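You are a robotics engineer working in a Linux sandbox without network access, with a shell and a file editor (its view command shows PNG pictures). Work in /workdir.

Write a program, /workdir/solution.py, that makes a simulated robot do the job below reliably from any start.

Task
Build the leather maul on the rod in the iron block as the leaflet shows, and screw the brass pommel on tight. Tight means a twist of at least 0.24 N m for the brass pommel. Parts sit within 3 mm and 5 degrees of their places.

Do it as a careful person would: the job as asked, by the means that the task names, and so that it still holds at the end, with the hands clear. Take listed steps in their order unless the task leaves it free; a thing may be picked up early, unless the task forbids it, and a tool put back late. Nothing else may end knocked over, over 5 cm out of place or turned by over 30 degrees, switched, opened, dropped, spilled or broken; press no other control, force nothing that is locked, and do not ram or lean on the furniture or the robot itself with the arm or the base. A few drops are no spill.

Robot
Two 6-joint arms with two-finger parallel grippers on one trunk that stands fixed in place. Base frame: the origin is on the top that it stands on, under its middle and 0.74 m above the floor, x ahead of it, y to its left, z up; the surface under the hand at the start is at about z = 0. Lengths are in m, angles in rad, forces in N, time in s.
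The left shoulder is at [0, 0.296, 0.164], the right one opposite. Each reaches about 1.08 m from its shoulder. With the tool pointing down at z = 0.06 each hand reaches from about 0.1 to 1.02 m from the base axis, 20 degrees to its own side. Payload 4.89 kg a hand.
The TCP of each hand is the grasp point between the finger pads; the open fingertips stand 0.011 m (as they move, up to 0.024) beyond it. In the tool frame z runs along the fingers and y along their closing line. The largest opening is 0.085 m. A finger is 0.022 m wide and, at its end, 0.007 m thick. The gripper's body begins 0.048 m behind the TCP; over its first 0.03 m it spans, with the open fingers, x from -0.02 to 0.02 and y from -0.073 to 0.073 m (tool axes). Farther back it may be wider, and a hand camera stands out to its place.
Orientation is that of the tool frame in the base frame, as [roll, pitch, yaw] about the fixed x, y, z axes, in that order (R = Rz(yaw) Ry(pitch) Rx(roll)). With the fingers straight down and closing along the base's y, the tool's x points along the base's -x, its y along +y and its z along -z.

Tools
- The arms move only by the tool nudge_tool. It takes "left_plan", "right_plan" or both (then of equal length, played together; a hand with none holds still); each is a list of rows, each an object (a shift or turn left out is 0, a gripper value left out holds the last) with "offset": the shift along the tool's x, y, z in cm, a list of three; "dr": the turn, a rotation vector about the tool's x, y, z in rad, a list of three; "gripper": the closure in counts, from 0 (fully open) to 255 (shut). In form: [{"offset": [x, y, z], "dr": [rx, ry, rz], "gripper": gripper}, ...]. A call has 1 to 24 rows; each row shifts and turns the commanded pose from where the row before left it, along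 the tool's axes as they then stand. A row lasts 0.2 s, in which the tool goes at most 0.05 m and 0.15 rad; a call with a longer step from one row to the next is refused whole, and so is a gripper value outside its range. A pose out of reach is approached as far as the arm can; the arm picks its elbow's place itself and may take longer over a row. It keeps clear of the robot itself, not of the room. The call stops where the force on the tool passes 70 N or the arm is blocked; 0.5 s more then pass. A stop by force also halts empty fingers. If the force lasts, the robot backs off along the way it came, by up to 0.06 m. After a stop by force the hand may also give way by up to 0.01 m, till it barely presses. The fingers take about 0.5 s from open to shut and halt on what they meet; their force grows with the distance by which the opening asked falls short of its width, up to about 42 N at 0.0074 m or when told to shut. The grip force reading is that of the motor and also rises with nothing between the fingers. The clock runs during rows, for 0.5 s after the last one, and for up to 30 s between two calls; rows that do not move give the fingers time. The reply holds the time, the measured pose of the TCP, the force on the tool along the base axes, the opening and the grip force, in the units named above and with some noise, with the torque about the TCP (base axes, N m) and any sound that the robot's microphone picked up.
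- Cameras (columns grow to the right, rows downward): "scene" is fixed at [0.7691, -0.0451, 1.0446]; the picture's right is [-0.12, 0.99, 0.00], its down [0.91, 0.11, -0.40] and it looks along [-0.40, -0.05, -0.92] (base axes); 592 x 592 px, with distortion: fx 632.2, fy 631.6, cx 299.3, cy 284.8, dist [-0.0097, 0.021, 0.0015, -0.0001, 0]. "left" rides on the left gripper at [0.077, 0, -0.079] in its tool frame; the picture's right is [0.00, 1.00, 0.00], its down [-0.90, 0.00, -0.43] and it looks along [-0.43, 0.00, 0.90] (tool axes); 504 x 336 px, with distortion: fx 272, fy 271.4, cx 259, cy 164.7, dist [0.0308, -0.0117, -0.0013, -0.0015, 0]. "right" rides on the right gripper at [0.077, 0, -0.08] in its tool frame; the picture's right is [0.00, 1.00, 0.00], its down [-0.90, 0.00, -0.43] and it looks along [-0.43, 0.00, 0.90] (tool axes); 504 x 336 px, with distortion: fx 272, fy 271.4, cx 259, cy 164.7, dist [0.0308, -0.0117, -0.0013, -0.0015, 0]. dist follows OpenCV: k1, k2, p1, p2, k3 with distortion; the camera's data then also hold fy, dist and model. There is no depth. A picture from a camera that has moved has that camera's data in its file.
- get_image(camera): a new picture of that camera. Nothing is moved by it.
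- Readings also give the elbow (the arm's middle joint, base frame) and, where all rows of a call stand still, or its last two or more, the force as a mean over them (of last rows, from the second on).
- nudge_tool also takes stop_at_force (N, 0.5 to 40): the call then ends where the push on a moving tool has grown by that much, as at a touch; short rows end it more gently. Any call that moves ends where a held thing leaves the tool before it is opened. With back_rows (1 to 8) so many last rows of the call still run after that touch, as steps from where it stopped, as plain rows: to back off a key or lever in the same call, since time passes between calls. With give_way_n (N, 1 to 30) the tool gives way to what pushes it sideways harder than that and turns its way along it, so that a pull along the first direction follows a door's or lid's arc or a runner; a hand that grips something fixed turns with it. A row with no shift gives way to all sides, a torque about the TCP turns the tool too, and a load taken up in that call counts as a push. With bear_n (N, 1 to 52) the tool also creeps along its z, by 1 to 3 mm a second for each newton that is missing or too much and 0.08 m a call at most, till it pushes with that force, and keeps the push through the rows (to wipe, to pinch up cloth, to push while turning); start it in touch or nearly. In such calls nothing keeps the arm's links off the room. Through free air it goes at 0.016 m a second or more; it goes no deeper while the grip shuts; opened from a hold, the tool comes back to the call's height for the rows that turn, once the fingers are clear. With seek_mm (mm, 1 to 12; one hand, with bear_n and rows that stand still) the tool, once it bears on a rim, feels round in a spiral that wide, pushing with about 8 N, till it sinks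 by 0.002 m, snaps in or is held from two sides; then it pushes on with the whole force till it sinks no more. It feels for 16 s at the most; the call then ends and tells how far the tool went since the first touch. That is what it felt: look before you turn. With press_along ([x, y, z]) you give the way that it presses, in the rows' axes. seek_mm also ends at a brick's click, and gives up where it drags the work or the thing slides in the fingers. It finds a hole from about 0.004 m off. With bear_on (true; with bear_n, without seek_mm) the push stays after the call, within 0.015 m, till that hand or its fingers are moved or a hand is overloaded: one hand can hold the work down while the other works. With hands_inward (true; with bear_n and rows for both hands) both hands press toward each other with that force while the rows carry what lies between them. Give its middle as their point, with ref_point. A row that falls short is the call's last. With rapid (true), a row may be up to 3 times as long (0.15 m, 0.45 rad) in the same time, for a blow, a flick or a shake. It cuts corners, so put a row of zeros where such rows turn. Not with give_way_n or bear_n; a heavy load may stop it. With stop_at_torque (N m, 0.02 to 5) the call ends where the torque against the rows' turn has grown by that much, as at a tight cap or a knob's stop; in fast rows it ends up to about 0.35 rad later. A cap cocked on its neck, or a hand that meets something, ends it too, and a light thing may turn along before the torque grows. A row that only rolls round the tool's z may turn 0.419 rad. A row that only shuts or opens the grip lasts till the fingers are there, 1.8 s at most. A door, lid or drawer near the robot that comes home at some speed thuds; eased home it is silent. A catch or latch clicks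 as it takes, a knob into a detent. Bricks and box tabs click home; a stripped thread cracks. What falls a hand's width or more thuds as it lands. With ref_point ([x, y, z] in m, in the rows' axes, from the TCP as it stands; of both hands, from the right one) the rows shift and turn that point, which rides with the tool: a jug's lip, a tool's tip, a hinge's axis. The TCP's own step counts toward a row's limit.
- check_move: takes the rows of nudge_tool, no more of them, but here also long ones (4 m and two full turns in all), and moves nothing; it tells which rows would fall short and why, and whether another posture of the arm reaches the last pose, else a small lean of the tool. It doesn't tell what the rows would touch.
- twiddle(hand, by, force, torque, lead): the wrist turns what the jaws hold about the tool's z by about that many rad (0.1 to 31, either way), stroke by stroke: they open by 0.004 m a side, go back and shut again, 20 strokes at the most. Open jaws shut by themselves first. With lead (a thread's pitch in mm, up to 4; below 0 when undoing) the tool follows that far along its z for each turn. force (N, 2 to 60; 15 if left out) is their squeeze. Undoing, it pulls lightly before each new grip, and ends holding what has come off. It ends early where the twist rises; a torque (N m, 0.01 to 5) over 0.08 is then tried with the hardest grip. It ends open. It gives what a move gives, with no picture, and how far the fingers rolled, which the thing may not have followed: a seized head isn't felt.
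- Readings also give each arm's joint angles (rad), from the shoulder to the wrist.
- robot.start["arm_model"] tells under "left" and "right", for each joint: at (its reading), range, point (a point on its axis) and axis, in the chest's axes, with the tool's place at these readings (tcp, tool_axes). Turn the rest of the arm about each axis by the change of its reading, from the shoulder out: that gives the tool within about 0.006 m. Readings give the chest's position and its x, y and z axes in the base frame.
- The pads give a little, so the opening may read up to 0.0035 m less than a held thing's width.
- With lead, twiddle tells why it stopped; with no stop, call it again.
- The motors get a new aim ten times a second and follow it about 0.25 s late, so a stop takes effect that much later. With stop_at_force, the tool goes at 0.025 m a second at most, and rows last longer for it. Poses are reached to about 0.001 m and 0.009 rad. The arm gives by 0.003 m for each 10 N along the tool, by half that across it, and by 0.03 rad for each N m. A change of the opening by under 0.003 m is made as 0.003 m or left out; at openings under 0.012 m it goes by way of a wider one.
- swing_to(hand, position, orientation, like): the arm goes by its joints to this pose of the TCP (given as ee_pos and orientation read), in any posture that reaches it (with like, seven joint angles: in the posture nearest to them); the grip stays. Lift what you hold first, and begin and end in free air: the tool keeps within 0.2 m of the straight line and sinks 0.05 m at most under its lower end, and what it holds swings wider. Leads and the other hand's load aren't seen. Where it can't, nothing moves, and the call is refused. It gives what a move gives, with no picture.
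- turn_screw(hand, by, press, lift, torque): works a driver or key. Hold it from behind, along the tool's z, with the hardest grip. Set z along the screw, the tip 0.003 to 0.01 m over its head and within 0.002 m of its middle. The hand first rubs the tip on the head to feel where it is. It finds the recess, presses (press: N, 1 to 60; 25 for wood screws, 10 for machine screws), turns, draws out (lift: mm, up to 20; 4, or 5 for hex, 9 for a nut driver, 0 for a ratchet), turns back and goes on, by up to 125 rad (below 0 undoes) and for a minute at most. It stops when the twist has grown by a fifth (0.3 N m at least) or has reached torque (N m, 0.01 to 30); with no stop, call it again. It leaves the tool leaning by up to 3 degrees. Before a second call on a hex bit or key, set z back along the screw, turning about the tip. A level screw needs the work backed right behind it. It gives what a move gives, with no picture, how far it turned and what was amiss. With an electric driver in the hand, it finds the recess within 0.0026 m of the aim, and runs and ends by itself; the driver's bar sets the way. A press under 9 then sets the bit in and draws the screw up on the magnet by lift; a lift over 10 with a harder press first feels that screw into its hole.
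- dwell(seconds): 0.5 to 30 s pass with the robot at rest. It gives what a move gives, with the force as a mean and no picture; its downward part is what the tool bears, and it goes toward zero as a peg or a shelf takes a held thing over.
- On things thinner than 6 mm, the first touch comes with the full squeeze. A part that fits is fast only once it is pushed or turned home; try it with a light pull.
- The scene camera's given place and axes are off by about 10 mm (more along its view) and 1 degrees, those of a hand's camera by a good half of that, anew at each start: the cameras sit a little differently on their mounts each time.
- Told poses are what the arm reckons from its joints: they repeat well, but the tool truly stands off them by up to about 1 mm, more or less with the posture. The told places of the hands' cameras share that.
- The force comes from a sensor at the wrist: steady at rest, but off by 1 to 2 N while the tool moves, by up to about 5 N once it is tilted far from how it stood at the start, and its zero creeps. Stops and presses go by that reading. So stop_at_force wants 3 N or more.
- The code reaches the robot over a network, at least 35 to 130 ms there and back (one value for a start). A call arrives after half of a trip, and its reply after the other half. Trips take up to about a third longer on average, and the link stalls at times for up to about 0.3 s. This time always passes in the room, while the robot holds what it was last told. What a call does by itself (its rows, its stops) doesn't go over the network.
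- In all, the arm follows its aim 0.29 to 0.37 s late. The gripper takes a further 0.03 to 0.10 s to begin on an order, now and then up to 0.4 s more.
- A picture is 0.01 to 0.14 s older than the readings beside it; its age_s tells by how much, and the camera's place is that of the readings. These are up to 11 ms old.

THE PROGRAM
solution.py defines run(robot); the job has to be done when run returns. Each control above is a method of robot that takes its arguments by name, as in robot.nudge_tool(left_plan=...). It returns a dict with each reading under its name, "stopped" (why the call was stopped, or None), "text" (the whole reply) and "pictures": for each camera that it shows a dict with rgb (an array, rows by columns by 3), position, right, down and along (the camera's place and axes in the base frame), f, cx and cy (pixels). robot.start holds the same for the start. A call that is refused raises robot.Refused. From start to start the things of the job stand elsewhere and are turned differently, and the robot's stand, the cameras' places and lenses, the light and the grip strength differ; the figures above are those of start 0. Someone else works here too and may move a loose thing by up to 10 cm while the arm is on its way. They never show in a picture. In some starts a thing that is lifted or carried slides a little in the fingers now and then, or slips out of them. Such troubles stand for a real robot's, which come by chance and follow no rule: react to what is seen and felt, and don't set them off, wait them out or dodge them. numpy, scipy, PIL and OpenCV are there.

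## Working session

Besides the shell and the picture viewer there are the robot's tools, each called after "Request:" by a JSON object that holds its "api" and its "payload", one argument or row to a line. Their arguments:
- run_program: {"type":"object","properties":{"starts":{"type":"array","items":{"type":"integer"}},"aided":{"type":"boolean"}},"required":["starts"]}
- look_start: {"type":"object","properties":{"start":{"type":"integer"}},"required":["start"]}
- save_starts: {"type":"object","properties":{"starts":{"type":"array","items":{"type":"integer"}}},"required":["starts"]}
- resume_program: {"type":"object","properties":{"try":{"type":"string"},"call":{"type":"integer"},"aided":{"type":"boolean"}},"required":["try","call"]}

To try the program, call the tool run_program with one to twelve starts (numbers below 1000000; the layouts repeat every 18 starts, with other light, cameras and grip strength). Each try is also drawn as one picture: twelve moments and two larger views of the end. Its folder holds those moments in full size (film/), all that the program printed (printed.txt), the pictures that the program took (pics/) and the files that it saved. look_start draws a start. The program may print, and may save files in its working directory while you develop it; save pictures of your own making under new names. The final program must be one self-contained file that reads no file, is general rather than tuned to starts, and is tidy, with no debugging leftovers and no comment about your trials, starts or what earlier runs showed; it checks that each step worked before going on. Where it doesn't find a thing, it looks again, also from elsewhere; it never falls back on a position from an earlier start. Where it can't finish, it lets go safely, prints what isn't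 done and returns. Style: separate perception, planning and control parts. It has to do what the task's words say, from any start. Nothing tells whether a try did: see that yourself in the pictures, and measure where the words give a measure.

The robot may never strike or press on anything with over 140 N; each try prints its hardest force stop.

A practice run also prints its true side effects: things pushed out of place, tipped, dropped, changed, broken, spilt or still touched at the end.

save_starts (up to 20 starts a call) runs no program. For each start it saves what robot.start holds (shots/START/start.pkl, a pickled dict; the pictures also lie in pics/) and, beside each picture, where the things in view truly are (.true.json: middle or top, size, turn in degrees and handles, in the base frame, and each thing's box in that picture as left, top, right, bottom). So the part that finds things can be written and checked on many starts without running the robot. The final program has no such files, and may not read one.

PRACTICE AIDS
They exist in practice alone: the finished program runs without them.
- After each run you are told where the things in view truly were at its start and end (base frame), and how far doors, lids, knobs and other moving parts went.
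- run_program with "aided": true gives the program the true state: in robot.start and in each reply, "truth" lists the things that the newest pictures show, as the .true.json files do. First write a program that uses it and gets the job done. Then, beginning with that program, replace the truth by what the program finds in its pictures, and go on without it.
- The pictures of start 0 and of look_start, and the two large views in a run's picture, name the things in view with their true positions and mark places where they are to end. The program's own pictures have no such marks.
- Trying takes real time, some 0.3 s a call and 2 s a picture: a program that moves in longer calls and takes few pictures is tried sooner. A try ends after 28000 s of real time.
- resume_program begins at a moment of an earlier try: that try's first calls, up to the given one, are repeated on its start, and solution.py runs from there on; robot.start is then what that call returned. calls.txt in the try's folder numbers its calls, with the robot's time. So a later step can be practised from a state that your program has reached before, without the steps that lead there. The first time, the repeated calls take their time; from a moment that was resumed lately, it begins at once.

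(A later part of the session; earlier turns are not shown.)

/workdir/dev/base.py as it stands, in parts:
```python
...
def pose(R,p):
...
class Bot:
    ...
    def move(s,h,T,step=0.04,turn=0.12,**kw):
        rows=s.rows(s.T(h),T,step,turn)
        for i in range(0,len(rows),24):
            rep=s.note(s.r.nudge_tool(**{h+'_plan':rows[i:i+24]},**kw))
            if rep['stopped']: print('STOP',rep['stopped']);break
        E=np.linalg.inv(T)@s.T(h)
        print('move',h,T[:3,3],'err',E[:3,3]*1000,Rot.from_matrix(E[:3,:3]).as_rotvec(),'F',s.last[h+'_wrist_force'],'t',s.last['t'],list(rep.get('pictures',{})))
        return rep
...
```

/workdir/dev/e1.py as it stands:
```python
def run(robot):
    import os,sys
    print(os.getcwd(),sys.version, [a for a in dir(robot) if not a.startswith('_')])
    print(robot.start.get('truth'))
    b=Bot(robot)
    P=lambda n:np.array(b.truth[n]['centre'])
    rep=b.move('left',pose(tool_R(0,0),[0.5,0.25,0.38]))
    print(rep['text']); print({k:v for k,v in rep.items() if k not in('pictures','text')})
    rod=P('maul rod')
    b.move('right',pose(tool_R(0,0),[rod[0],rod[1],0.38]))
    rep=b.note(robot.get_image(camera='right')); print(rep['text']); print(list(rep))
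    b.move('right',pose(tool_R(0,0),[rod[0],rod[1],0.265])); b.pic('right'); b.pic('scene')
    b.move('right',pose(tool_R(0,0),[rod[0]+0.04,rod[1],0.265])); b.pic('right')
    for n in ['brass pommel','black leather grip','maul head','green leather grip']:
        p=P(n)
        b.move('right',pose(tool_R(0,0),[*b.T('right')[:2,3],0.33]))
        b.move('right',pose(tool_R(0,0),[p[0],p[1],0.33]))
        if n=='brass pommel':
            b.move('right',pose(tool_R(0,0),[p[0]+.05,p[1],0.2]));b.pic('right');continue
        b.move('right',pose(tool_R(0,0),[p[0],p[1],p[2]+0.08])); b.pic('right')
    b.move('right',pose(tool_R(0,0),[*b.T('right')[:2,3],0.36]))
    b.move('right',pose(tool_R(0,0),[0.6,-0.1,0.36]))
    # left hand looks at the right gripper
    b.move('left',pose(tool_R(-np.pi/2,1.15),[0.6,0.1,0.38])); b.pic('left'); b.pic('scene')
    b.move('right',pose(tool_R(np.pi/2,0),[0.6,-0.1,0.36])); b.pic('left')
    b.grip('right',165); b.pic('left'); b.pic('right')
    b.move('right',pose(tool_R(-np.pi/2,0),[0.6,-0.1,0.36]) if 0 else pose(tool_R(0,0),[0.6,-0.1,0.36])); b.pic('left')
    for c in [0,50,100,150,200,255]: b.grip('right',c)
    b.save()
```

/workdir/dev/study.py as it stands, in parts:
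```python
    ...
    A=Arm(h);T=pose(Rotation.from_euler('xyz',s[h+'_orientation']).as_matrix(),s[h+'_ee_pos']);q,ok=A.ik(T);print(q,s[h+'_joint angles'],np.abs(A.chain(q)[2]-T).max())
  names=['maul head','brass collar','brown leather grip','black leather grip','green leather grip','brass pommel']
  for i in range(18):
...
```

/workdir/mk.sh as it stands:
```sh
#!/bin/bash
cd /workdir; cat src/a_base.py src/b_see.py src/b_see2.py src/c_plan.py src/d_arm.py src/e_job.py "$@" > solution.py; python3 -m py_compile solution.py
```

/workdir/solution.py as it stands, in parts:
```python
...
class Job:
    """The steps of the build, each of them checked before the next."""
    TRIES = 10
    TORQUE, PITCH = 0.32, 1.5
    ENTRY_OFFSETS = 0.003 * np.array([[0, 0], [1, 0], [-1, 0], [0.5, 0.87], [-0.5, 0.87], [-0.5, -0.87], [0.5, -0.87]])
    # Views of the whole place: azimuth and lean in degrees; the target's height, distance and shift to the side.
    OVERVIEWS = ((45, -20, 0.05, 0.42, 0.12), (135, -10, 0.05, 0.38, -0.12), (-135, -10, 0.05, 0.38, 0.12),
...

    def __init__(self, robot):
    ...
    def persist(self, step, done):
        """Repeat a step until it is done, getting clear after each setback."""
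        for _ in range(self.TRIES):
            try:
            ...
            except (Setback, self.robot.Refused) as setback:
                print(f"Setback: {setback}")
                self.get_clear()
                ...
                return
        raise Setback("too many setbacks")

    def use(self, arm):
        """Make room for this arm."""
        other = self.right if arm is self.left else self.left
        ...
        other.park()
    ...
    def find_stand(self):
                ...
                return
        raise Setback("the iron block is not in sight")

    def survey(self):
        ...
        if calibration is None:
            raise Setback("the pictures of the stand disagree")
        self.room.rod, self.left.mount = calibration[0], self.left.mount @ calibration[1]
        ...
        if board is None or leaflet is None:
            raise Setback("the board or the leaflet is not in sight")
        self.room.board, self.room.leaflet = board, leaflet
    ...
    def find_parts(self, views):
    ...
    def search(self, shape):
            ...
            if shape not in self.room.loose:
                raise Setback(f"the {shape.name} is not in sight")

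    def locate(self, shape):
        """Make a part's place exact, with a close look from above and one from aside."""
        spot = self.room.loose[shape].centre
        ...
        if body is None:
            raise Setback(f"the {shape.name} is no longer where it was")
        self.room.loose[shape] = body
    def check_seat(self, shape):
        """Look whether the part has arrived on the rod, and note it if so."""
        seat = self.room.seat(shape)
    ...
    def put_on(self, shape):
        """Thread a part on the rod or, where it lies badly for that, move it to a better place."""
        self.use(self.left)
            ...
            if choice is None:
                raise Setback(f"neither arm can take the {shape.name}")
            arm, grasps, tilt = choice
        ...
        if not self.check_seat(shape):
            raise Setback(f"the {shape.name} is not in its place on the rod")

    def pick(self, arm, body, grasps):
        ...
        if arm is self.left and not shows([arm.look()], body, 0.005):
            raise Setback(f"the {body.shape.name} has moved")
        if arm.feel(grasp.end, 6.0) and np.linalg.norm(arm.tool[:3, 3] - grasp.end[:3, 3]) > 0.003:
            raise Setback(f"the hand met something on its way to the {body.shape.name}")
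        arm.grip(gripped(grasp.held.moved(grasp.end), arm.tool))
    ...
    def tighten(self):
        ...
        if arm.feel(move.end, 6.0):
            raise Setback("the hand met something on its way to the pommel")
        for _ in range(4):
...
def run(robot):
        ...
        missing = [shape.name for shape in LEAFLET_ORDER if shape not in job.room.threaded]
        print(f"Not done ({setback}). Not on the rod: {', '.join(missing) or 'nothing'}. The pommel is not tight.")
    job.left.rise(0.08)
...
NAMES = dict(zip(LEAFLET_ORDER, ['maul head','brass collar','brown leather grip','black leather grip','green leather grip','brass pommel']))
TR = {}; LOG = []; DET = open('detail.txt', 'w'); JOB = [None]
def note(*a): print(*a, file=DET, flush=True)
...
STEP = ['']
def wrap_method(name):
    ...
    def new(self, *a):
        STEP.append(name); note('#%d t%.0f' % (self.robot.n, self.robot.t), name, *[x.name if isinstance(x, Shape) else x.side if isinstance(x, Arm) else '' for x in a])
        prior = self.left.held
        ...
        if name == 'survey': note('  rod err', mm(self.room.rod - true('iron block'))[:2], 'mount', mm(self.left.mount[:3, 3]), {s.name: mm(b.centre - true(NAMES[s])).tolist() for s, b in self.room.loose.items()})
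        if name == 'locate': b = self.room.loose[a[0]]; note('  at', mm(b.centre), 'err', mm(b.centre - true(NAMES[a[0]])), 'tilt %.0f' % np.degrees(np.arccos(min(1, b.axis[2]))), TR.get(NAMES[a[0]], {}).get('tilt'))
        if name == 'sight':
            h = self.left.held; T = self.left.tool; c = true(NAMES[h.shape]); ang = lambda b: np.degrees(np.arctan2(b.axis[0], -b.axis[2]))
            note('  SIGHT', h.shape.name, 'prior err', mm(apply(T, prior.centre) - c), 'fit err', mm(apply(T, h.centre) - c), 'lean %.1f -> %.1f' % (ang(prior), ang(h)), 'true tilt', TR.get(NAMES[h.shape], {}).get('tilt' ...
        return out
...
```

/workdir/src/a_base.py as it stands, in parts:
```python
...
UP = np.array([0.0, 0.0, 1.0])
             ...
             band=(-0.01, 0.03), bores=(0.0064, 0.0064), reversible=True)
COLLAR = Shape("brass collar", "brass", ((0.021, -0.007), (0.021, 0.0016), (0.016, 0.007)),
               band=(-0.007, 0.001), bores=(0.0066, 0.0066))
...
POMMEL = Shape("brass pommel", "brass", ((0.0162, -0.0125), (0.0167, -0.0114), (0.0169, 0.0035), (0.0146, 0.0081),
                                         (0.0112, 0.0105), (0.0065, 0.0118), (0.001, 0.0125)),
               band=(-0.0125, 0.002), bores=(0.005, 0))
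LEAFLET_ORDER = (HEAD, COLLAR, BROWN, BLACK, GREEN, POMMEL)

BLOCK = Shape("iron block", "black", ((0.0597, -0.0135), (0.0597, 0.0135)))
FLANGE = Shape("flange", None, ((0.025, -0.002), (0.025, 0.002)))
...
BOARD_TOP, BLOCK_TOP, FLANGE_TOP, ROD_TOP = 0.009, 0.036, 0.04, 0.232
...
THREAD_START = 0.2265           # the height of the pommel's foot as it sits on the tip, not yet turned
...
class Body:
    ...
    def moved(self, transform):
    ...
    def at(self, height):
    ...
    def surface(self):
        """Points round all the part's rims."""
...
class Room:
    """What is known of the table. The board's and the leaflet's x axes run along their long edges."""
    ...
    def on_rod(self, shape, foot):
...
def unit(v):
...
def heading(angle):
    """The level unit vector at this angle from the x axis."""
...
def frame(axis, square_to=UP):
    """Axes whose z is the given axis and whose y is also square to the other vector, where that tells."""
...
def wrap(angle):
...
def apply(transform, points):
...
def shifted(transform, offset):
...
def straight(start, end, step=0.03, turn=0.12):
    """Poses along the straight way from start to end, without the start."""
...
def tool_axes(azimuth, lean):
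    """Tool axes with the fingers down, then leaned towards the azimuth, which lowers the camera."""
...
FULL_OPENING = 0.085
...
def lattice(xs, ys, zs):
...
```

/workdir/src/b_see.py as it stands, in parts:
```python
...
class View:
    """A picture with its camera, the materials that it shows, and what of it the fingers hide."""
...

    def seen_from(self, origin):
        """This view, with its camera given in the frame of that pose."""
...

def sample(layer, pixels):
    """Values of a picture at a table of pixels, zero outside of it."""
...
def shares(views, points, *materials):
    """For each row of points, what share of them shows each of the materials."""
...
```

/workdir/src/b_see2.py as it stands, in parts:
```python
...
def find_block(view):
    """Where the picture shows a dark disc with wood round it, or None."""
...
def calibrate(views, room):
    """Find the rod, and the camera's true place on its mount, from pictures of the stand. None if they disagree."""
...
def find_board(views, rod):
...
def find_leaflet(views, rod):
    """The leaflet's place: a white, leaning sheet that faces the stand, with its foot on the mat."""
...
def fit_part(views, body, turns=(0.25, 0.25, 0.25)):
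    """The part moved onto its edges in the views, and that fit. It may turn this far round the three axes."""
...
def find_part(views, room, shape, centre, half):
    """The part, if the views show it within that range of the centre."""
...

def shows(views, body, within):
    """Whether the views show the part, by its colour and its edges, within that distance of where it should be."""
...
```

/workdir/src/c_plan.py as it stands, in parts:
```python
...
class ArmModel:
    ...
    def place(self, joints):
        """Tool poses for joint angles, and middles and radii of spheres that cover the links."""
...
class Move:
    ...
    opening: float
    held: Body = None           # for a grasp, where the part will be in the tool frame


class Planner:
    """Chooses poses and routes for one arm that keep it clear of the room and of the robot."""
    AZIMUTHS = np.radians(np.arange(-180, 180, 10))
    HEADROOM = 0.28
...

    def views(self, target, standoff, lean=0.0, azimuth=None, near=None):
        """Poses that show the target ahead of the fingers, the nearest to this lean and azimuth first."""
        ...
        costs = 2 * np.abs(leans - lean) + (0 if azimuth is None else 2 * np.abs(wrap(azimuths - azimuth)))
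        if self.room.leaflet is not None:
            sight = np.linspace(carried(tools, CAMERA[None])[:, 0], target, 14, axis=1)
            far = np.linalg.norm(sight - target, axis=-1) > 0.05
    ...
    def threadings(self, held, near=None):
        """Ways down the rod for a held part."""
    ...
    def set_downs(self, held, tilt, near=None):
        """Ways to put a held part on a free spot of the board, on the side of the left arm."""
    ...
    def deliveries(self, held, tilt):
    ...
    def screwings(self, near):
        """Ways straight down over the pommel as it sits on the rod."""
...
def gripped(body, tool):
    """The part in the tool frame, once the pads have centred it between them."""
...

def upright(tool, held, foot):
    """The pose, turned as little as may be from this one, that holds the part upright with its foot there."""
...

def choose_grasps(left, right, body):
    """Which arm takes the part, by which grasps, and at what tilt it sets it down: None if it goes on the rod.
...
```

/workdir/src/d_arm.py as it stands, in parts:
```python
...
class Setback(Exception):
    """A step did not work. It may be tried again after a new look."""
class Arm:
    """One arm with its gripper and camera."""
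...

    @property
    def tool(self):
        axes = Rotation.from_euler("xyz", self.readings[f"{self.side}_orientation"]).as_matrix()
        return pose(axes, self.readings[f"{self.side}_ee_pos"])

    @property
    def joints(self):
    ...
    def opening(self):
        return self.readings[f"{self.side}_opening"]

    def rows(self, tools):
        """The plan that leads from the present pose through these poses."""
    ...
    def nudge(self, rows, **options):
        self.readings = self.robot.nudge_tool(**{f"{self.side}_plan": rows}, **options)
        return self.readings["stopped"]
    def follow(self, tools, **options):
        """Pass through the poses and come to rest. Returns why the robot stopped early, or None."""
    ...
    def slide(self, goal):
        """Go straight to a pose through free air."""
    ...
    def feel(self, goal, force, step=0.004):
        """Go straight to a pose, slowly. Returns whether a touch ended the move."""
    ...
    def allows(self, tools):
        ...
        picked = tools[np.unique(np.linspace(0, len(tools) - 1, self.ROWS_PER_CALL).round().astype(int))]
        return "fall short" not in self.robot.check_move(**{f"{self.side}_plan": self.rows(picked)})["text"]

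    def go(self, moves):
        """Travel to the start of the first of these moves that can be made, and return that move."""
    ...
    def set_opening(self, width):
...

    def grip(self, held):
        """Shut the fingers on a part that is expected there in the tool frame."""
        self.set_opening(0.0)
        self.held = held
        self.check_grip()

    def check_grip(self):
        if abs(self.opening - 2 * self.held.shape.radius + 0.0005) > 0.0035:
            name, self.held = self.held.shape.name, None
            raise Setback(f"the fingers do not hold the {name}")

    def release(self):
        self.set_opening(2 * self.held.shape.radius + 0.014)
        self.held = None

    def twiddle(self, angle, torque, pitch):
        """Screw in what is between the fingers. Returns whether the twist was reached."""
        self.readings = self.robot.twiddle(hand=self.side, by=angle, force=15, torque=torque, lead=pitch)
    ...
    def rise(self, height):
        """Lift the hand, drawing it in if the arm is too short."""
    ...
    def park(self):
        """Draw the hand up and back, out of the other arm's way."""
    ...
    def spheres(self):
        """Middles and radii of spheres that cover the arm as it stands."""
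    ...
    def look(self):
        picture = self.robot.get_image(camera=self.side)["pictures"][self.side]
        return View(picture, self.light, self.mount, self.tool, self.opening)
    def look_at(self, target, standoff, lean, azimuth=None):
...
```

View /workdir/tmp/a.png

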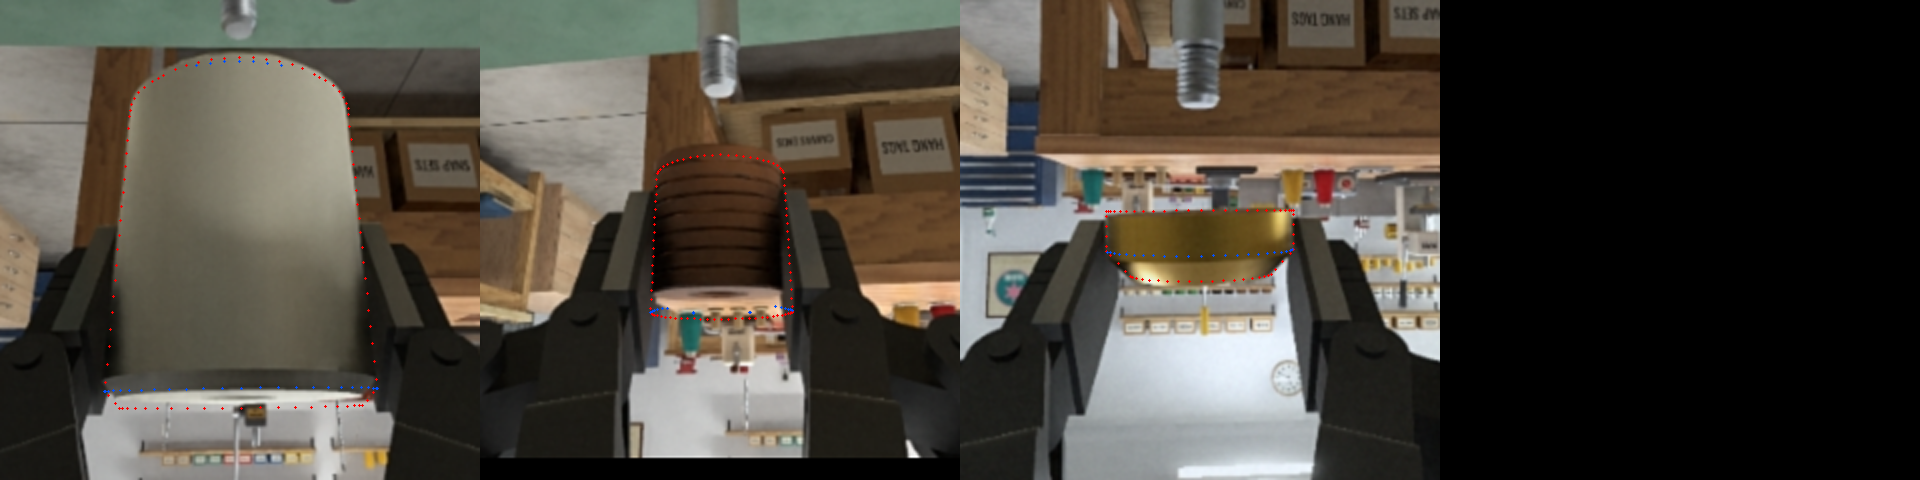

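```bash
cd /workdir && python3 - <<'E'
s=open('src/b_see2.py').read()
a=s.index("def shows(")
s=s[:a]+'''def shows(view, body, within):
    """Whether the view shows the part, by colour and edges, no farther than that to the side of where it should be."""
    found, fit = fit_part([view], body, turns=(0, 0, 0))
    core = body.centre + 0.6 * (body.surface() - body.centre)
    coloured = shares([view], core[None], body.shape.material)[0, 0]
    aside = np.linalg.norm(np.cross(found.centre - body.centre, unit(body.centre - view.eye)))
    return coloured > 0.4 and fit.support > 0.25 and aside < within
'''
open('src/b_see2.py','w').write(s)

s=open('src/b_see.py').read()
a=s.index("    def seen_from(");b=s.index("def sample(")
s=s[:a].rstrip()+"\n\n\n"+s[b:]
open('src/b_see.py','w').write(s)

s=open('src/c_plan.py').read()
a=s.index("    def views(");b=s.index("        if self.room.leaflet is not None:\n            sight")
s=s[:a]+'''    def views(self, target, standoff, lean, azimuth, near):
        """Poses that show the target ahead of the fingers, the nearest to this distance, lean and azimuth first."""
        azimuths, leans, farther = lattice(self.AZIMUTHS, np.radians(np.arange(-30, 51, 10)), [0, 0.1, 0.25]).T
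        axes = tool_axes(azimuths, leans)
        tools = pose(axes, target - (standoff + farther[:, None]) * axes[..., 2])
        costs = 2 * np.abs(leans - lean) + 15 * farther
        if azimuth is not None:
            costs = costs + 2 * np.abs(wrap(azimuths - azimuth))
'''+s[b:]
a=s.index("def choose_grasps(")
s=s[:a]+'''def choose_grasps(left, right, body, failed):
    """Which arm takes the part, by which grasps, and at what tilt it sets it down: None if it goes on the rod.

    The left arm does the building. What it cannot thread as it lies is first set down where it can,
    and what is upside down is turned over by way of its side. Grasps like those that failed come last.
    """
    from_top = np.radians([40, 50, 60, 30, 70, 20, 0, -20, -40, -60, -70, -80])
    from_foot = np.radians([135, -135, 120, -120, 150, -150])
    plans = [(left, None, from_top), (left, 0.0, from_top), (right, 0.0, from_top)]
    plans += [(arm, tilt, from_foot) for arm in (left, right) for tilt in (np.pi / 2, -np.pi / 2)]
    for arm, tilt, leans in plans:
        found = []
        for rank, lean in enumerate(leans):
            grasps = arm.planner.grasps(body, lean, arm.joints)
            if grasps and arm.planner.deliveries(grasps[0].held, tilt):
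                found += [replace(grasp, cost=grasp.cost + 0.15 * rank + 3 * sum(map(grasp.resembles, failed)))
                          for grasp in grasps]
        if found:
            return arm, sorted(found, key=lambda grasp: grasp.cost), tilt
    return None
'''
s=s.replace('''    held: Body = None           # for a grasp, where the part will be in the tool frame
''','''    held: Body = None           # for a grasp, where the part will be in the tool frame

    def resembles(self, other):
        change = np.linalg.inv(self.end) @ other.end
        return np.linalg.norm(change[:3, 3]) < 0.015 and Rotation.from_matrix(change[:3, :3]).magnitude() < 0.5
''')
a=s.index("def upright(");b=s.index("def choose_grasps(")
s=s[:a]+s[b:]
open('src/c_plan.py','w').write(s)

s=open('src/d_arm.py').read()
a=s.index("    def grip(self");b=s.index("    def release(")
s=s[:a]+'''    def grip(self, held):
        """Shut the fingers on a part that is expected there in the tool frame."""
        self.set_opening(0.0)
        self.held = held
        if abs(self.opening - 2 * held.shape.radius) > 0.004:
            self.release()
            raise Setback(f"the fingers did not get the {held.shape.name}")

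    def check_grip(self):
        if self.opening < self.held.shape.radius:
            raise Setback(f"the {self.held.shape.name} slipped out")

    def foot_at(self, point):
        """The present pose, shifted so that the middle of the held part's foot is at that point."""
        return shifted(self.tool, point - self.foot)

'''+s[b:]
s=s.replace('''    def rows(self, tools):''','''    @property
    def foot(self):
        """Where the middle of the held part's foot is, unless it has slid."""
        return apply(self.tool, self.held.at(-self.held.shape.height / 2))

    def rows(self, tools):''')
open('src/d_arm.py','w').write(s)
E
cat > src/e_job.py <<'E'


class Job:
    """The steps of the build, each of them checked before the next."""
    TRIES = 14
    TORQUE, PITCH_MM = 0.32, 1.5
    # Views of the whole place: azimuth and lean in degrees; the target's height, distance and shift to the side.
    OVERVIEWS = ((45, -20, 0.05, 0.42, 0.12), (135, -10, 0.05, 0.38, -0.12), (-135, -10, 0.05, 0.38, 0.12),
                 (-45, 20, 0.12, 0.26, -0.12), (45, 30, 0.12, 0.26, 0.1), (-110, 30, 0.12, 0.26, -0.1))

    def __init__(self, robot):
        self.robot, self.room = robot, Room()
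        self.left, self.right = (Arm(robot, side, self.room) for side in ("left", "right"))
        self.arm = self.left        # the arm at work
        self.surveys = 0
        self.failed_grasps = []
        self.tight = False

    def build(self):
        for shape in LEAFLET_ORDER:
            self.persist(lambda: self.put_on(shape), lambda: shape in self.room.threaded)
        self.persist(self.tighten, lambda: self.tight)

    def persist(self, step, done):
        """Repeat a step until it is done, getting clear after each setback."""
        for _ in range(self.TRIES):
            try:
                step()
            except (Setback, self.robot.Refused) as setback:
                print(f"Setback: {setback}")
                self.get_clear()
            if done():
                return
        raise Setback("too many setbacks")

    def use(self, arm):
        """Make room for this arm."""
        self.arm, other = arm, self.right if arm is self.left else self.left
        other.planner.other_arm = arm.spheres()
        other.park()
        arm.planner.other_arm = other.spheres()

    # Looking

    def find_stand(self):
        """The stand's rough place: from the scene camera if that shows it, else by a sweep over the table."""
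        seen = find_block(View(self.robot.get_image(camera="scene")["pictures"]["scene"]))
        spots = [spot for spot in (self.room.rod, seen) if spot is not None]
        for spot in spots + list(lattice([0.45, 0.7], [0.0, -0.3, 0.3], [0.0])):
            view = self.left.look_at(spot, 0.45, np.radians(-10))
            rod = find_block(view)
            if rod is not None:
                self.left.light = view.light
                return rod
        raise Setback("the iron block is not in sight")

    def survey(self):
        """Find all things from pictures taken round the stand, from other sides each time. Calibrate the camera."""
        self.surveys += 1
        self.left.set_opening(FULL_OPENING)
        rod, views = self.find_stand(), []
        for azimuth, lean, height, standoff, aside in self.OVERVIEWS:
            azimuth, lean = np.radians([azimuth + 35 * (self.surveys - 1), lean])
            target = rod + height * UP + aside * heading(azimuth + np.pi / 2)
            views.append(self.left.look_at(target, standoff, lean, azimuth))
        calibration = calibrate(views, replace(self.room, rod=rod))
        if calibration is None:
            raise Setback("the pictures of the stand disagree")
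        rod, self.left.mount = calibration[0], self.left.mount @ calibration[1]
        board, leaflet = find_board(views, rod), find_leaflet(views, rod)
        if board is None or leaflet is None:
            raise Setback("the board or the leaflet is not in sight")
        self.room.rod, self.room.board, self.room.leaflet = rod, board, leaflet
        self.room.loose = find_parts(views, self.room)

    def locate(self, shape):
        """Make a part's place exact, with a close look from above and one from aside."""
        spot = self.room.loose[shape].centre
        views = [self.left.look_at(spot, 0.11 + shape.height, np.radians(lean)) for lean in (-10, 40)]
        body = find_part(views, self.room, shape, spot, 0.05)
        if body is None:
            raise Setback(f"the {shape.name} is no longer where it was")
        self.room.loose[shape] = body

    def check_seat(self, shape):
        """Look whether the part has arrived on the rod, and note it if so."""
        seat = self.room.on_rod(shape, THREAD_START) if shape is POMMEL else self.room.seat(shape)
        arrived = shows(self.left.look_at(seat.centre, 0.13, np.radians(30)), seat, 0.004)
        if arrived:
            self.room.threaded.append(shape)
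        return arrived

    # Handling

    def put_on(self, shape):
        """Thread a part on the rod or, where it lies badly for that, move it to a better place."""
        self.use(self.left)
        if shape not in self.room.loose:
            self.survey()
        if shape not in self.room.loose:
            if self.check_seat(shape):
                return
            raise Setback(f"the {shape.name} is not in sight")
        try:
            self.locate(shape)
            choice = choose_grasps(self.left, self.right, self.room.loose[shape], self.failed_grasps)
            if choice is None:
                raise Setback(f"neither arm can take the {shape.name}")
            arm, grasps, tilt = choice
            self.use(arm)
            self.pick(grasps)
        finally:
            del self.room.loose[shape]
        if tilt is not None:
            self.room.loose[shape] = self.set_down(arm.planner.set_downs(arm.held, tilt, arm.joints))
            return
        self.thread()
        if not self.check_seat(shape):
            raise Setback(f"the {shape.name} is not in its place on the rod")

    def pick(self, grasps):
        arm = self.arm
        grasp = arm.go(grasps)
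        body = grasp.held.moved(grasp.end)
        if arm is self.left and not shows(arm.look(), body, 0.004):
            raise Setback(f"the {body.shape.name} has moved")
        arm.set_opening(grasp.opening)
        self.failed_grasps.append(grasp)
        if arm.feel(grasp.end, 6.0) and np.linalg.norm((arm.tool - grasp.end)[:3, 3]) > 0.003:
            raise Setback(f"the hand met something on its way to the {body.shape.name}")
        arm.grip(gripped(body, arm.tool))
        self.failed_grasps.pop()
        arm.slide(grasp.start)
        arm.check_grip()

    def set_down(self, moves):
        """Put the held part down by the first of these moves that can be made. Returns it as it then rests."""
        arm = self.arm
        move = arm.go(moves)
        arm.feel(shifted(move.end, -0.012 * UP), 4.0)
        arm.check_grip()
        body = arm.held.moved(arm.tool)
        arm.release()
        arm.slide(move.start)
        return body

    def thread(self):
        arm, shape = self.arm, self.arm.held.shape
        move = arm.go(arm.planner.threadings(arm.held, arm.joints))
        self.enter(0.003 if shape is POMMEL else 0.012)
        if shape is not POMMEL:
            arm.feel(arm.foot_at(self.room.seat(shape).at(-shape.height / 2 - 0.006)), 12.0)
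        arm.release()
        arm.slide(shifted(arm.tool, (move.start - arm.tool)[2, 3] * UP))

    def enter(self, depth):
        """Get the held part that deep on the rod. It may have slid in the fingers, so this goes by touch.

        First its foot feels the rod's top beside the bore. Then it tries spots round about, until it sinks deeper.
        """
        arm, hover, name = self.arm, self.arm.foot_at(self.room.rod), self.arm.held.shape.name
        aside = unit(hover[:3, 1] * [1, 1, 0])

        def probe(offset, start, end):
            arm.slide(shifted(hover, offset + start * UP))
            arm.feel(shifted(hover, offset + end * UP), 7.0, step=0.002)
            arm.check_grip()
            return arm.foot[2]

        top = probe(0.007 * aside, ROD_TOP + 0.02, ROD_TOP - 0.012)
        if top < ROD_TOP - 0.008:
            raise Setback(f"the {name} does not meet the rod")
        for offset in entry_offsets() @ [np.cross(UP, aside), aside]:
            arm.slide(shifted(arm.tool, (top + 0.004 - arm.foot[2]) * UP))
            if probe(offset, top + 0.004, top - depth - 0.008) < top - depth:
                return
        raise Setback(f"the {name} does not go on the rod")

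    def tighten(self):
        """Take the pommel from above as it sits on the rod, and turn it until it is down and the twist is reached."""
        arm = self.arm
        move = arm.go(arm.planner.screwings(arm.joints))
        arm.set_opening(move.opening)
        if arm.feel(move.end, 6.0):
            raise Setback("the hand met something on its way to the pommel")
        twisted = any(arm.twiddle(20.0, self.TORQUE, self.PITCH_MM) for _ in range(3))
        arm.set_opening(move.opening)
        arm.slide(move.start)
        seat = self.room.seat(POMMEL)
        self.tight = twisted and shows(arm.look_at(seat.centre, 0.1, np.radians(50)), seat, 0.003)
        if not self.tight:
            raise Setback("the pommel is not down and tight")

    def get_clear(self):
        """Lift the hand out of its work, and put down what it still holds."""
        arm = self.arm
        if arm.tool[2, 3] < 0.35:
            arm.rise(0.08)
        if arm.held is None:
            return
        try:
            arm.check_grip()
            tilts = np.radians([0, 90, -90, 180])
            self.set_down(sum((arm.planner.set_downs(arm.held, tilt, arm.joints)[:6] for tilt in tilts), []))
        except (Setback, self.robot.Refused):
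            arm.lay_down()


def run(robot):
    job = Job(robot)
    try:
        job.build()
    except Setback as setback:
        missing = [shape.name for shape in LEAFLET_ORDER if shape not in job.room.threaded]
        print(f"Not done ({setback}). Not on the rod: {', '.join(missing) or 'nothing'}. The pommel is not tight.")
    job.get_clear()
E
python3 - <<'E'
s=open('/workdir/src/d_arm.py').read()
s=s.replace('''    def twiddle(self''','''    def lay_down(self):
        """Let go where the hand is: lower what is still in the fingers until it rests on something."""
        if self.held is not None and self.opening > self.held.shape.radius:
            above = self.tool
            self.feel(shifted(above, (0.02 - above[2, 3]) * UP), 4.0)
            self.release()
            self.follow(straight(self.tool, above))
        self.held = None

    def twiddle(self''')
open('/workdir/src/d_arm.py','w').write(s)
s=open('/workdir/src/c_plan.py').read()
s=s.replace('''def choose_grasps(''','''def entry_offsets():
    """Spots at which to try a part on the rod, along and across the pads, the likeliest first."""
    spots = lattice(np.arange(-6, 7), np.arange(-2, 3), [0])[:, :2] @ np.array([[1, 0], [0.5, 0.87]]) * 0.0026
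    return spots[np.argsort(np.linalg.norm(spots * [0.45, 1], axis=1), kind="stable")[:21]]


def choose_grasps(''')
open('/workdir/src/c_plan.py','w').write(s)
s=open('/workdir/src/b_see2.py').read()
s=s.replace('''def shows(''','''def find_parts(views, room):
    """All parts that the views show off the rod."""
    found = (find_part(views, room, shape, room.rod, 0.5) for shape in LEAFLET_ORDER if shape not in room.threaded)
    return {body.shape: body for body in found if body is not None}


def shows(''')
open('/workdir/src/b_see2.py','w').write(s)
E
cat > dev/w1.py <<'E'


# ---- dev wrapper
import pickle, time, traceback
np.set_printoptions(precision=1, suppress=True, linewidth=200)
NAMES = dict(zip([s.name for s in LEAFLET_ORDER], ['maul head','brass collar','brown leather grip','black leather grip','green leather grip','brass pommel']))
TR = {}; LOG = []; DET = open('detail.txt', 'w'); JOB = [None]; STEP = ['']
def note(*a): _print(*a, file=DET, flush=True)
_print = print; SET = []
def print(*a): SET.append(str(a[0])); note('  PRINT', *a)
def mm(v): return np.round(np.array(v) * 1000, 1)
def true(name): return np.array(TR[name]['centre']) if name in TR else np.full(3, np.nan)
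def deg(b): return 'tilt %.0f' % np.degrees(np.arccos(np.clip(b.axis[2], -1, 1)))
class Spy:
    def __init__(s, r): s.r = r; s.start = r.start; s.Refused = r.Refused; s.n = 0; s.t = 0
    def __getattr__(s, k):
        def f(**kw):
            rep = getattr(s.r, k)(**kw); s.n += 1; s.t = rep.get('t', s.t); J = JOB[0]; side = J.arm.side
            for t in rep.get('truth') or []: TR[t['name']] = t
            if k == 'get_image' and kw['camera'] == 'left' and len(LOG) < 160: LOG.append(dict(n=s.n, tag=STEP[-1], pic=rep['pictures']['left'], tool=J.left.tool, opening=J.left.opening, truth={t['name']: t for t in rep.get('truth') or []}, threaded=len(J.room.threaded), mount=J.left.mount, light=J.left.light, room=(J.room.rod, J.room.board, J.room.leaflet), loose={x.name: (b.centre, b.axis) for x, b in J.room.loose.items()}))
            extra = [l for l in rep['text'].split('\n') if l and not l.startswith(('left', 'right', 'chest', 't:', 'stopped'))] if k in ('nudge_tool', 'twiddle', 'swing_to') else []
            st = (rep.get('stopped') or '').split(';')[0].replace('the force on the tool changed by as much as was asked', 'FORCE')
            if k != 'check_move' and (st or extra): note('    #%d' % s.n, k, st, extra, 'p', mm(rep[side + '_ee_pos']), 'F', rep[side + '_wrist_force'], 'w', rep[side + '_opening'])
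            return rep
        return f
def wrap_method(name):
    old = getattr(Job, name)
    def new(self, *a):
        STEP.append(name); note('#%d t%.0f' % (self.robot.n, self.robot.t), name, self.arm.side, *[x.name for x in a if isinstance(x, Shape)]); n0 = self.robot.n
        if name == 'enter' and 'truth' in self.robot.start:
            self.left.look(); h = self.left.held; n = NAMES[h.shape.name]
            note('  HELD', h.shape.name, 'slid (tool)', mm(apply(np.linalg.inv(self.left.tool), true(n)) - h.centre), 'lean %.0f' % np.degrees(np.arctan2(-h.axis[0], -h.axis[2])), 'true tilt', TR.get(n, {}).get('tilt'))
        try: out = old(self, *a)
        finally: STEP.pop()
        if name == 'survey': note('  SURVEY rod err', mm(self.room.rod - true('iron block'))[:2], 'mount', mm(self.left.mount[:3, 3]), [(s.name.split()[s.material != 'brass' and 0 or s.material == 'brass'], float(np.round(np.linalg.norm(mm(b.centre - true(NAMES[s.name])))))) for s, b in self.room.loose.items()])
        if name == 'locate': b = self.room.loose[a[0]]; note('  AT', a[0].name, mm(b.centre), 'err', mm(b.centre - true(NAMES[a[0].name])), deg(b), TR.get(NAMES[a[0].name], {}).get('tilt'))
        if name == 'enter': note('  ENTERED after', (self.robot.n - n0 - 2) // 3, 'foot', mm(self.arm.foot - self.room.rod))
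        return out
    setattr(Job, name, new)
for n in 'survey locate check_seat put_on pick set_down thread enter tighten get_clear'.split(): wrap_method(n)
_init = Job.__init__
def init(self, robot): _init(self, robot); JOB[0] = self
Job.__init__ = init
_shows = shows
def shows(view, body, within):
    found, fit = fit_part([view], body, turns=(0, 0, 0)); core = body.centre + 0.6 * (body.surface() - body.centre); r = _shows(view, body, within)
    note('  SHOWS', r, STEP[-1], body.shape.name, 'col %.2f sup %.2f aside %.1f' % (shares([view], core[None], body.shape.material)[0, 0], fit.support, 1000 * np.linalg.norm(np.cross(found.centre - body.centre, unit(body.centre - view.eye)))), 'true off', mm(true(NAMES.get(body.shape.name)) - body.centre))
    return r
_cg = choose_grasps
def choose_grasps(*a):
    t = time.time(); r = _cg(*a)
    note('  CHOICE', r and (r[0].side, r[2], len(r[1]), 'cost %.1f lean %.0f' % (r[1][0].cost, np.degrees(np.arctan2(-r[1][0].held.axis[0], -r[1][0].held.axis[2])))), '%.1fs' % (time.time() - t))
    return r
_run = run
def run(robot):
    spy = Spy(robot); t0 = time.process_time()
    try: _run(spy)
    except Exception: _print(traceback.format_exc()[-900:])
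    finally:
        pickle.dump(LOG, open('log.pkl', 'wb'))
        short = [x.replace('Setback: ', '').replace('the ', '') if 'left the tool' not in x else 'LOST' for x in SET]
        _print('tight', JOB[0].tight, 'calls', spy.n, 't', spy.t, 'cpu', round(time.process_time() - t0), {x[:70]: short.count(x) for x in short})
E
./mk.sh dev/w1.py
```

```text
(no output)
```

Request:
{"api": "run_program", "payload": {
  "starts": [4,5,7,9],
  "aided": true
}}

```text
start 4: the program ran to its end; ended at 523 s after 214 calls; force stops 0; side effects: none; picture: runs/012_start4/film.png
truly, at the start (base frame, m): maul head middle [0.596, -0.363, 0.044], turned -163.0 degrees; brass collar middle [0.376, -0.021, 0.016], turned 7.0 degrees; brown leather grip middle [0.29, -0.038, 0.015], turned 41.0 degrees; black leather grip middle [0.754, -0.306, 0.015], turned 35.0 degrees; green leather grip middle [0.622, -0.165, 0.025], turned 51.0 degrees; brass pommel middle [0.721, -0.373, 0.013], turned -120.0 degrees; maul leaflet middle [0.191, -0.267, 0.133], turned 125.0 degrees; maul rod middle [0.488, -0.203, 0.125], turned 136.0 degrees
truly, at the end (base frame, m): maul head middle [0.488, -0.203, 0.075], turned -93.0 degrees; brass collar middle [0.488, -0.203, 0.117], turned 48.0 degrees; brown leather grip middle [0.488, -0.203, 0.14], turned 86.0 degrees; black leather grip middle [0.489, -0.203, 0.172], turned -94.0 degrees; green leather grip middle [0.488, -0.203, 0.204], turned 53.0 degrees; brass pommel middle [0.488, -0.203, 0.232], turned -116.0 degrees; iron block middle [0.489, -0.203, 0.023], turned 136.0 degrees; maul board middle [0.495, -0.196, 0.005], turned 136.0 degrees; maul leaflet middle [0.191, -0.267, 0.133], turned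 125.0 degrees
tight True calls 214 t 522.9 cpu 36 {}

start 5: the program ran to its end; ended at 555 s after 246 calls; force stops 0; side effects: none; picture: runs/012_start5/film.png
truly, at the start (base frame, m): maul head middle [0.531, -0.367, 0.044], turned -159.0 degrees; brass collar middle [0.365, 0.002, 0.014], turned -61.0 degrees; brown leather grip middle [0.277, -0.043, 0.016], turned -154.0 degrees; black leather grip middle [0.742, -0.36, 0.016], turned 28.0 degrees; green leather grip middle [0.589, -0.154, 0.025], turned 15.0 degrees; brass pommel middle [0.667, -0.172, 0.017], turned -58.0 degrees; maul leaflet middle [0.214, -0.262, 0.133], turned 135.0 degrees; maul rod middle [0.489, -0.21, 0.125], turned 136.0 degrees; iron block middle [0.489, -0.21, 0.023], turned 136.0 degrees; maul board middle [0.496, -0.203, 0.005], turned 136.0 degrees
truly, at the end (base frame, m): maul head middle [0.488, -0.21, 0.075], turned -171.0 degrees; brass collar middle [0.489, -0.21, 0.117], turned 84.0 degrees; brown leather grip middle [0.489, -0.21, 0.14], turned -106.0 degrees; black leather grip middle [0.489, -0.21, 0.172], turned 35.0 degrees; green leather grip middle [0.489, -0.209, 0.204], turned 3.0 degrees; brass pommel middle [0.489, -0.21, 0.232], turned -90.0 degrees; iron block middle [0.489, -0.21, 0.023], turned 136.0 degrees; maul leaflet middle [0.214, -0.262, 0.133], turned 135.0 degrees; maul board middle [0.496, -0.203, 0.005], turned 136.0 degrees
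tight True calls 246 t 555.0 cpu 47 {'green grip has moved': 1}

start 7: the program ran to its end; ended at 560 s after 243 calls; force stops 0; side effects: none; picture: runs/012_start7/film.png
truly, at the start (base frame, m): maul head middle [0.478, -0.324, 0.044], turned -68.0 degrees; brass collar middle [0.361, 0.015, 0.016], turned -119.0 degrees; brown leather grip middle [0.281, -0.022, 0.025], turned 107.0 degrees; black leather grip middle [0.579, -0.144, 0.025], turned 105.0 degrees; green leather grip middle [0.422, 0.098, 0.015], turned -45.0 degrees; brass pommel middle [0.63, -0.174, 0.018], turned -153.0 degrees; maul rod middle [0.406, -0.137, 0.125], turned 131.0 degrees; iron block middle [0.406, -0.137, 0.023], turned 131.0 degrees; maul board middle [0.414, -0.131, 0.005], turned 131.0 degrees; maul leaflet middle [0.155, -0.248, 0.133], turned 128.0 degrees
truly, at the end (base frame, m): maul head middle [0.406, -0.137, 0.075], turned -119.0 degrees; brass collar middle [0.406, -0.137, 0.117], turned -119.0 degrees; brown leather grip middle [0.405, -0.137, 0.14], turned 88.0 degrees; black leather grip middle [0.405, -0.137, 0.172], turned 96.0 degrees; green leather grip middle [0.405, -0.137, 0.204], turned -176.0 degrees; brass pommel middle [0.406, -0.137, 0.232], turned 12.0 degrees; iron block middle [0.406, -0.137, 0.023], turned 131.0 degrees; maul board middle [0.414, -0.131, 0.005], turned 131.0 degrees; maul leaflet middle [0.155, -0.248, 0.133], turned 128.0 degrees
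tight True calls 243 t 560.0 cpu 49 {'brass pommel has moved': 1}

start 9: the program ran to its end; ended at 579 s after 251 calls; force stops 0; side effects: none; picture: runs/012_start9/film.png
truly, at the start (base frame, m): maul head middle [0.53, -0.397, 0.04], turned 167.0 degrees; brass collar middle [0.422, -0.016, 0.016], turned -97.0 degrees; brown leather grip middle [0.312, 0.009, 0.016], turned 102.0 degrees; black leather grip middle [0.824, -0.243, 0.016], turned 119.0 degrees; green leather grip middle [0.456, -0.286, 0.025], turned 93.0 degrees; brass pommel middle [0.708, -0.258, 0.022], turned -97.0 degrees; maul rod middle [0.496, -0.171, 0.125], turned 134.0 degrees; maul leaflet middle [0.247, -0.284, 0.133], turned 126.0 degrees; iron block middle [0.496, -0.171, 0.023], turned 134.0 degrees; maul board middle [0.504, -0.164, 0.005], turned 134.0 degrees
truly, at the end (base frame, m): maul head middle [0.497, -0.17, 0.075], turned -117.0 degrees; brass collar middle [0.497, -0.171, 0.117], turned -96.0 degrees; brown leather grip middle [0.496, -0.171, 0.14], turned 126.0 degrees; black leather grip middle [0.497, -0.17, 0.172], turned 110.0 degrees; green leather grip middle [0.496, -0.17, 0.204], turned 114.0 degrees; brass pommel middle [0.496, -0.17, 0.232], turned -95.0 degrees; iron block middle [0.496, -0.171, 0.023], turned 134.0 degrees; maul board middle [0.504, -0.164, 0.005], turned 134.0 degrees; maul leaflet middle [0.247, -0.284, 0.133], turned 126.0 degrees
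tight True calls 251 t 578.9 cpu 45 {'LOST': 1}
```

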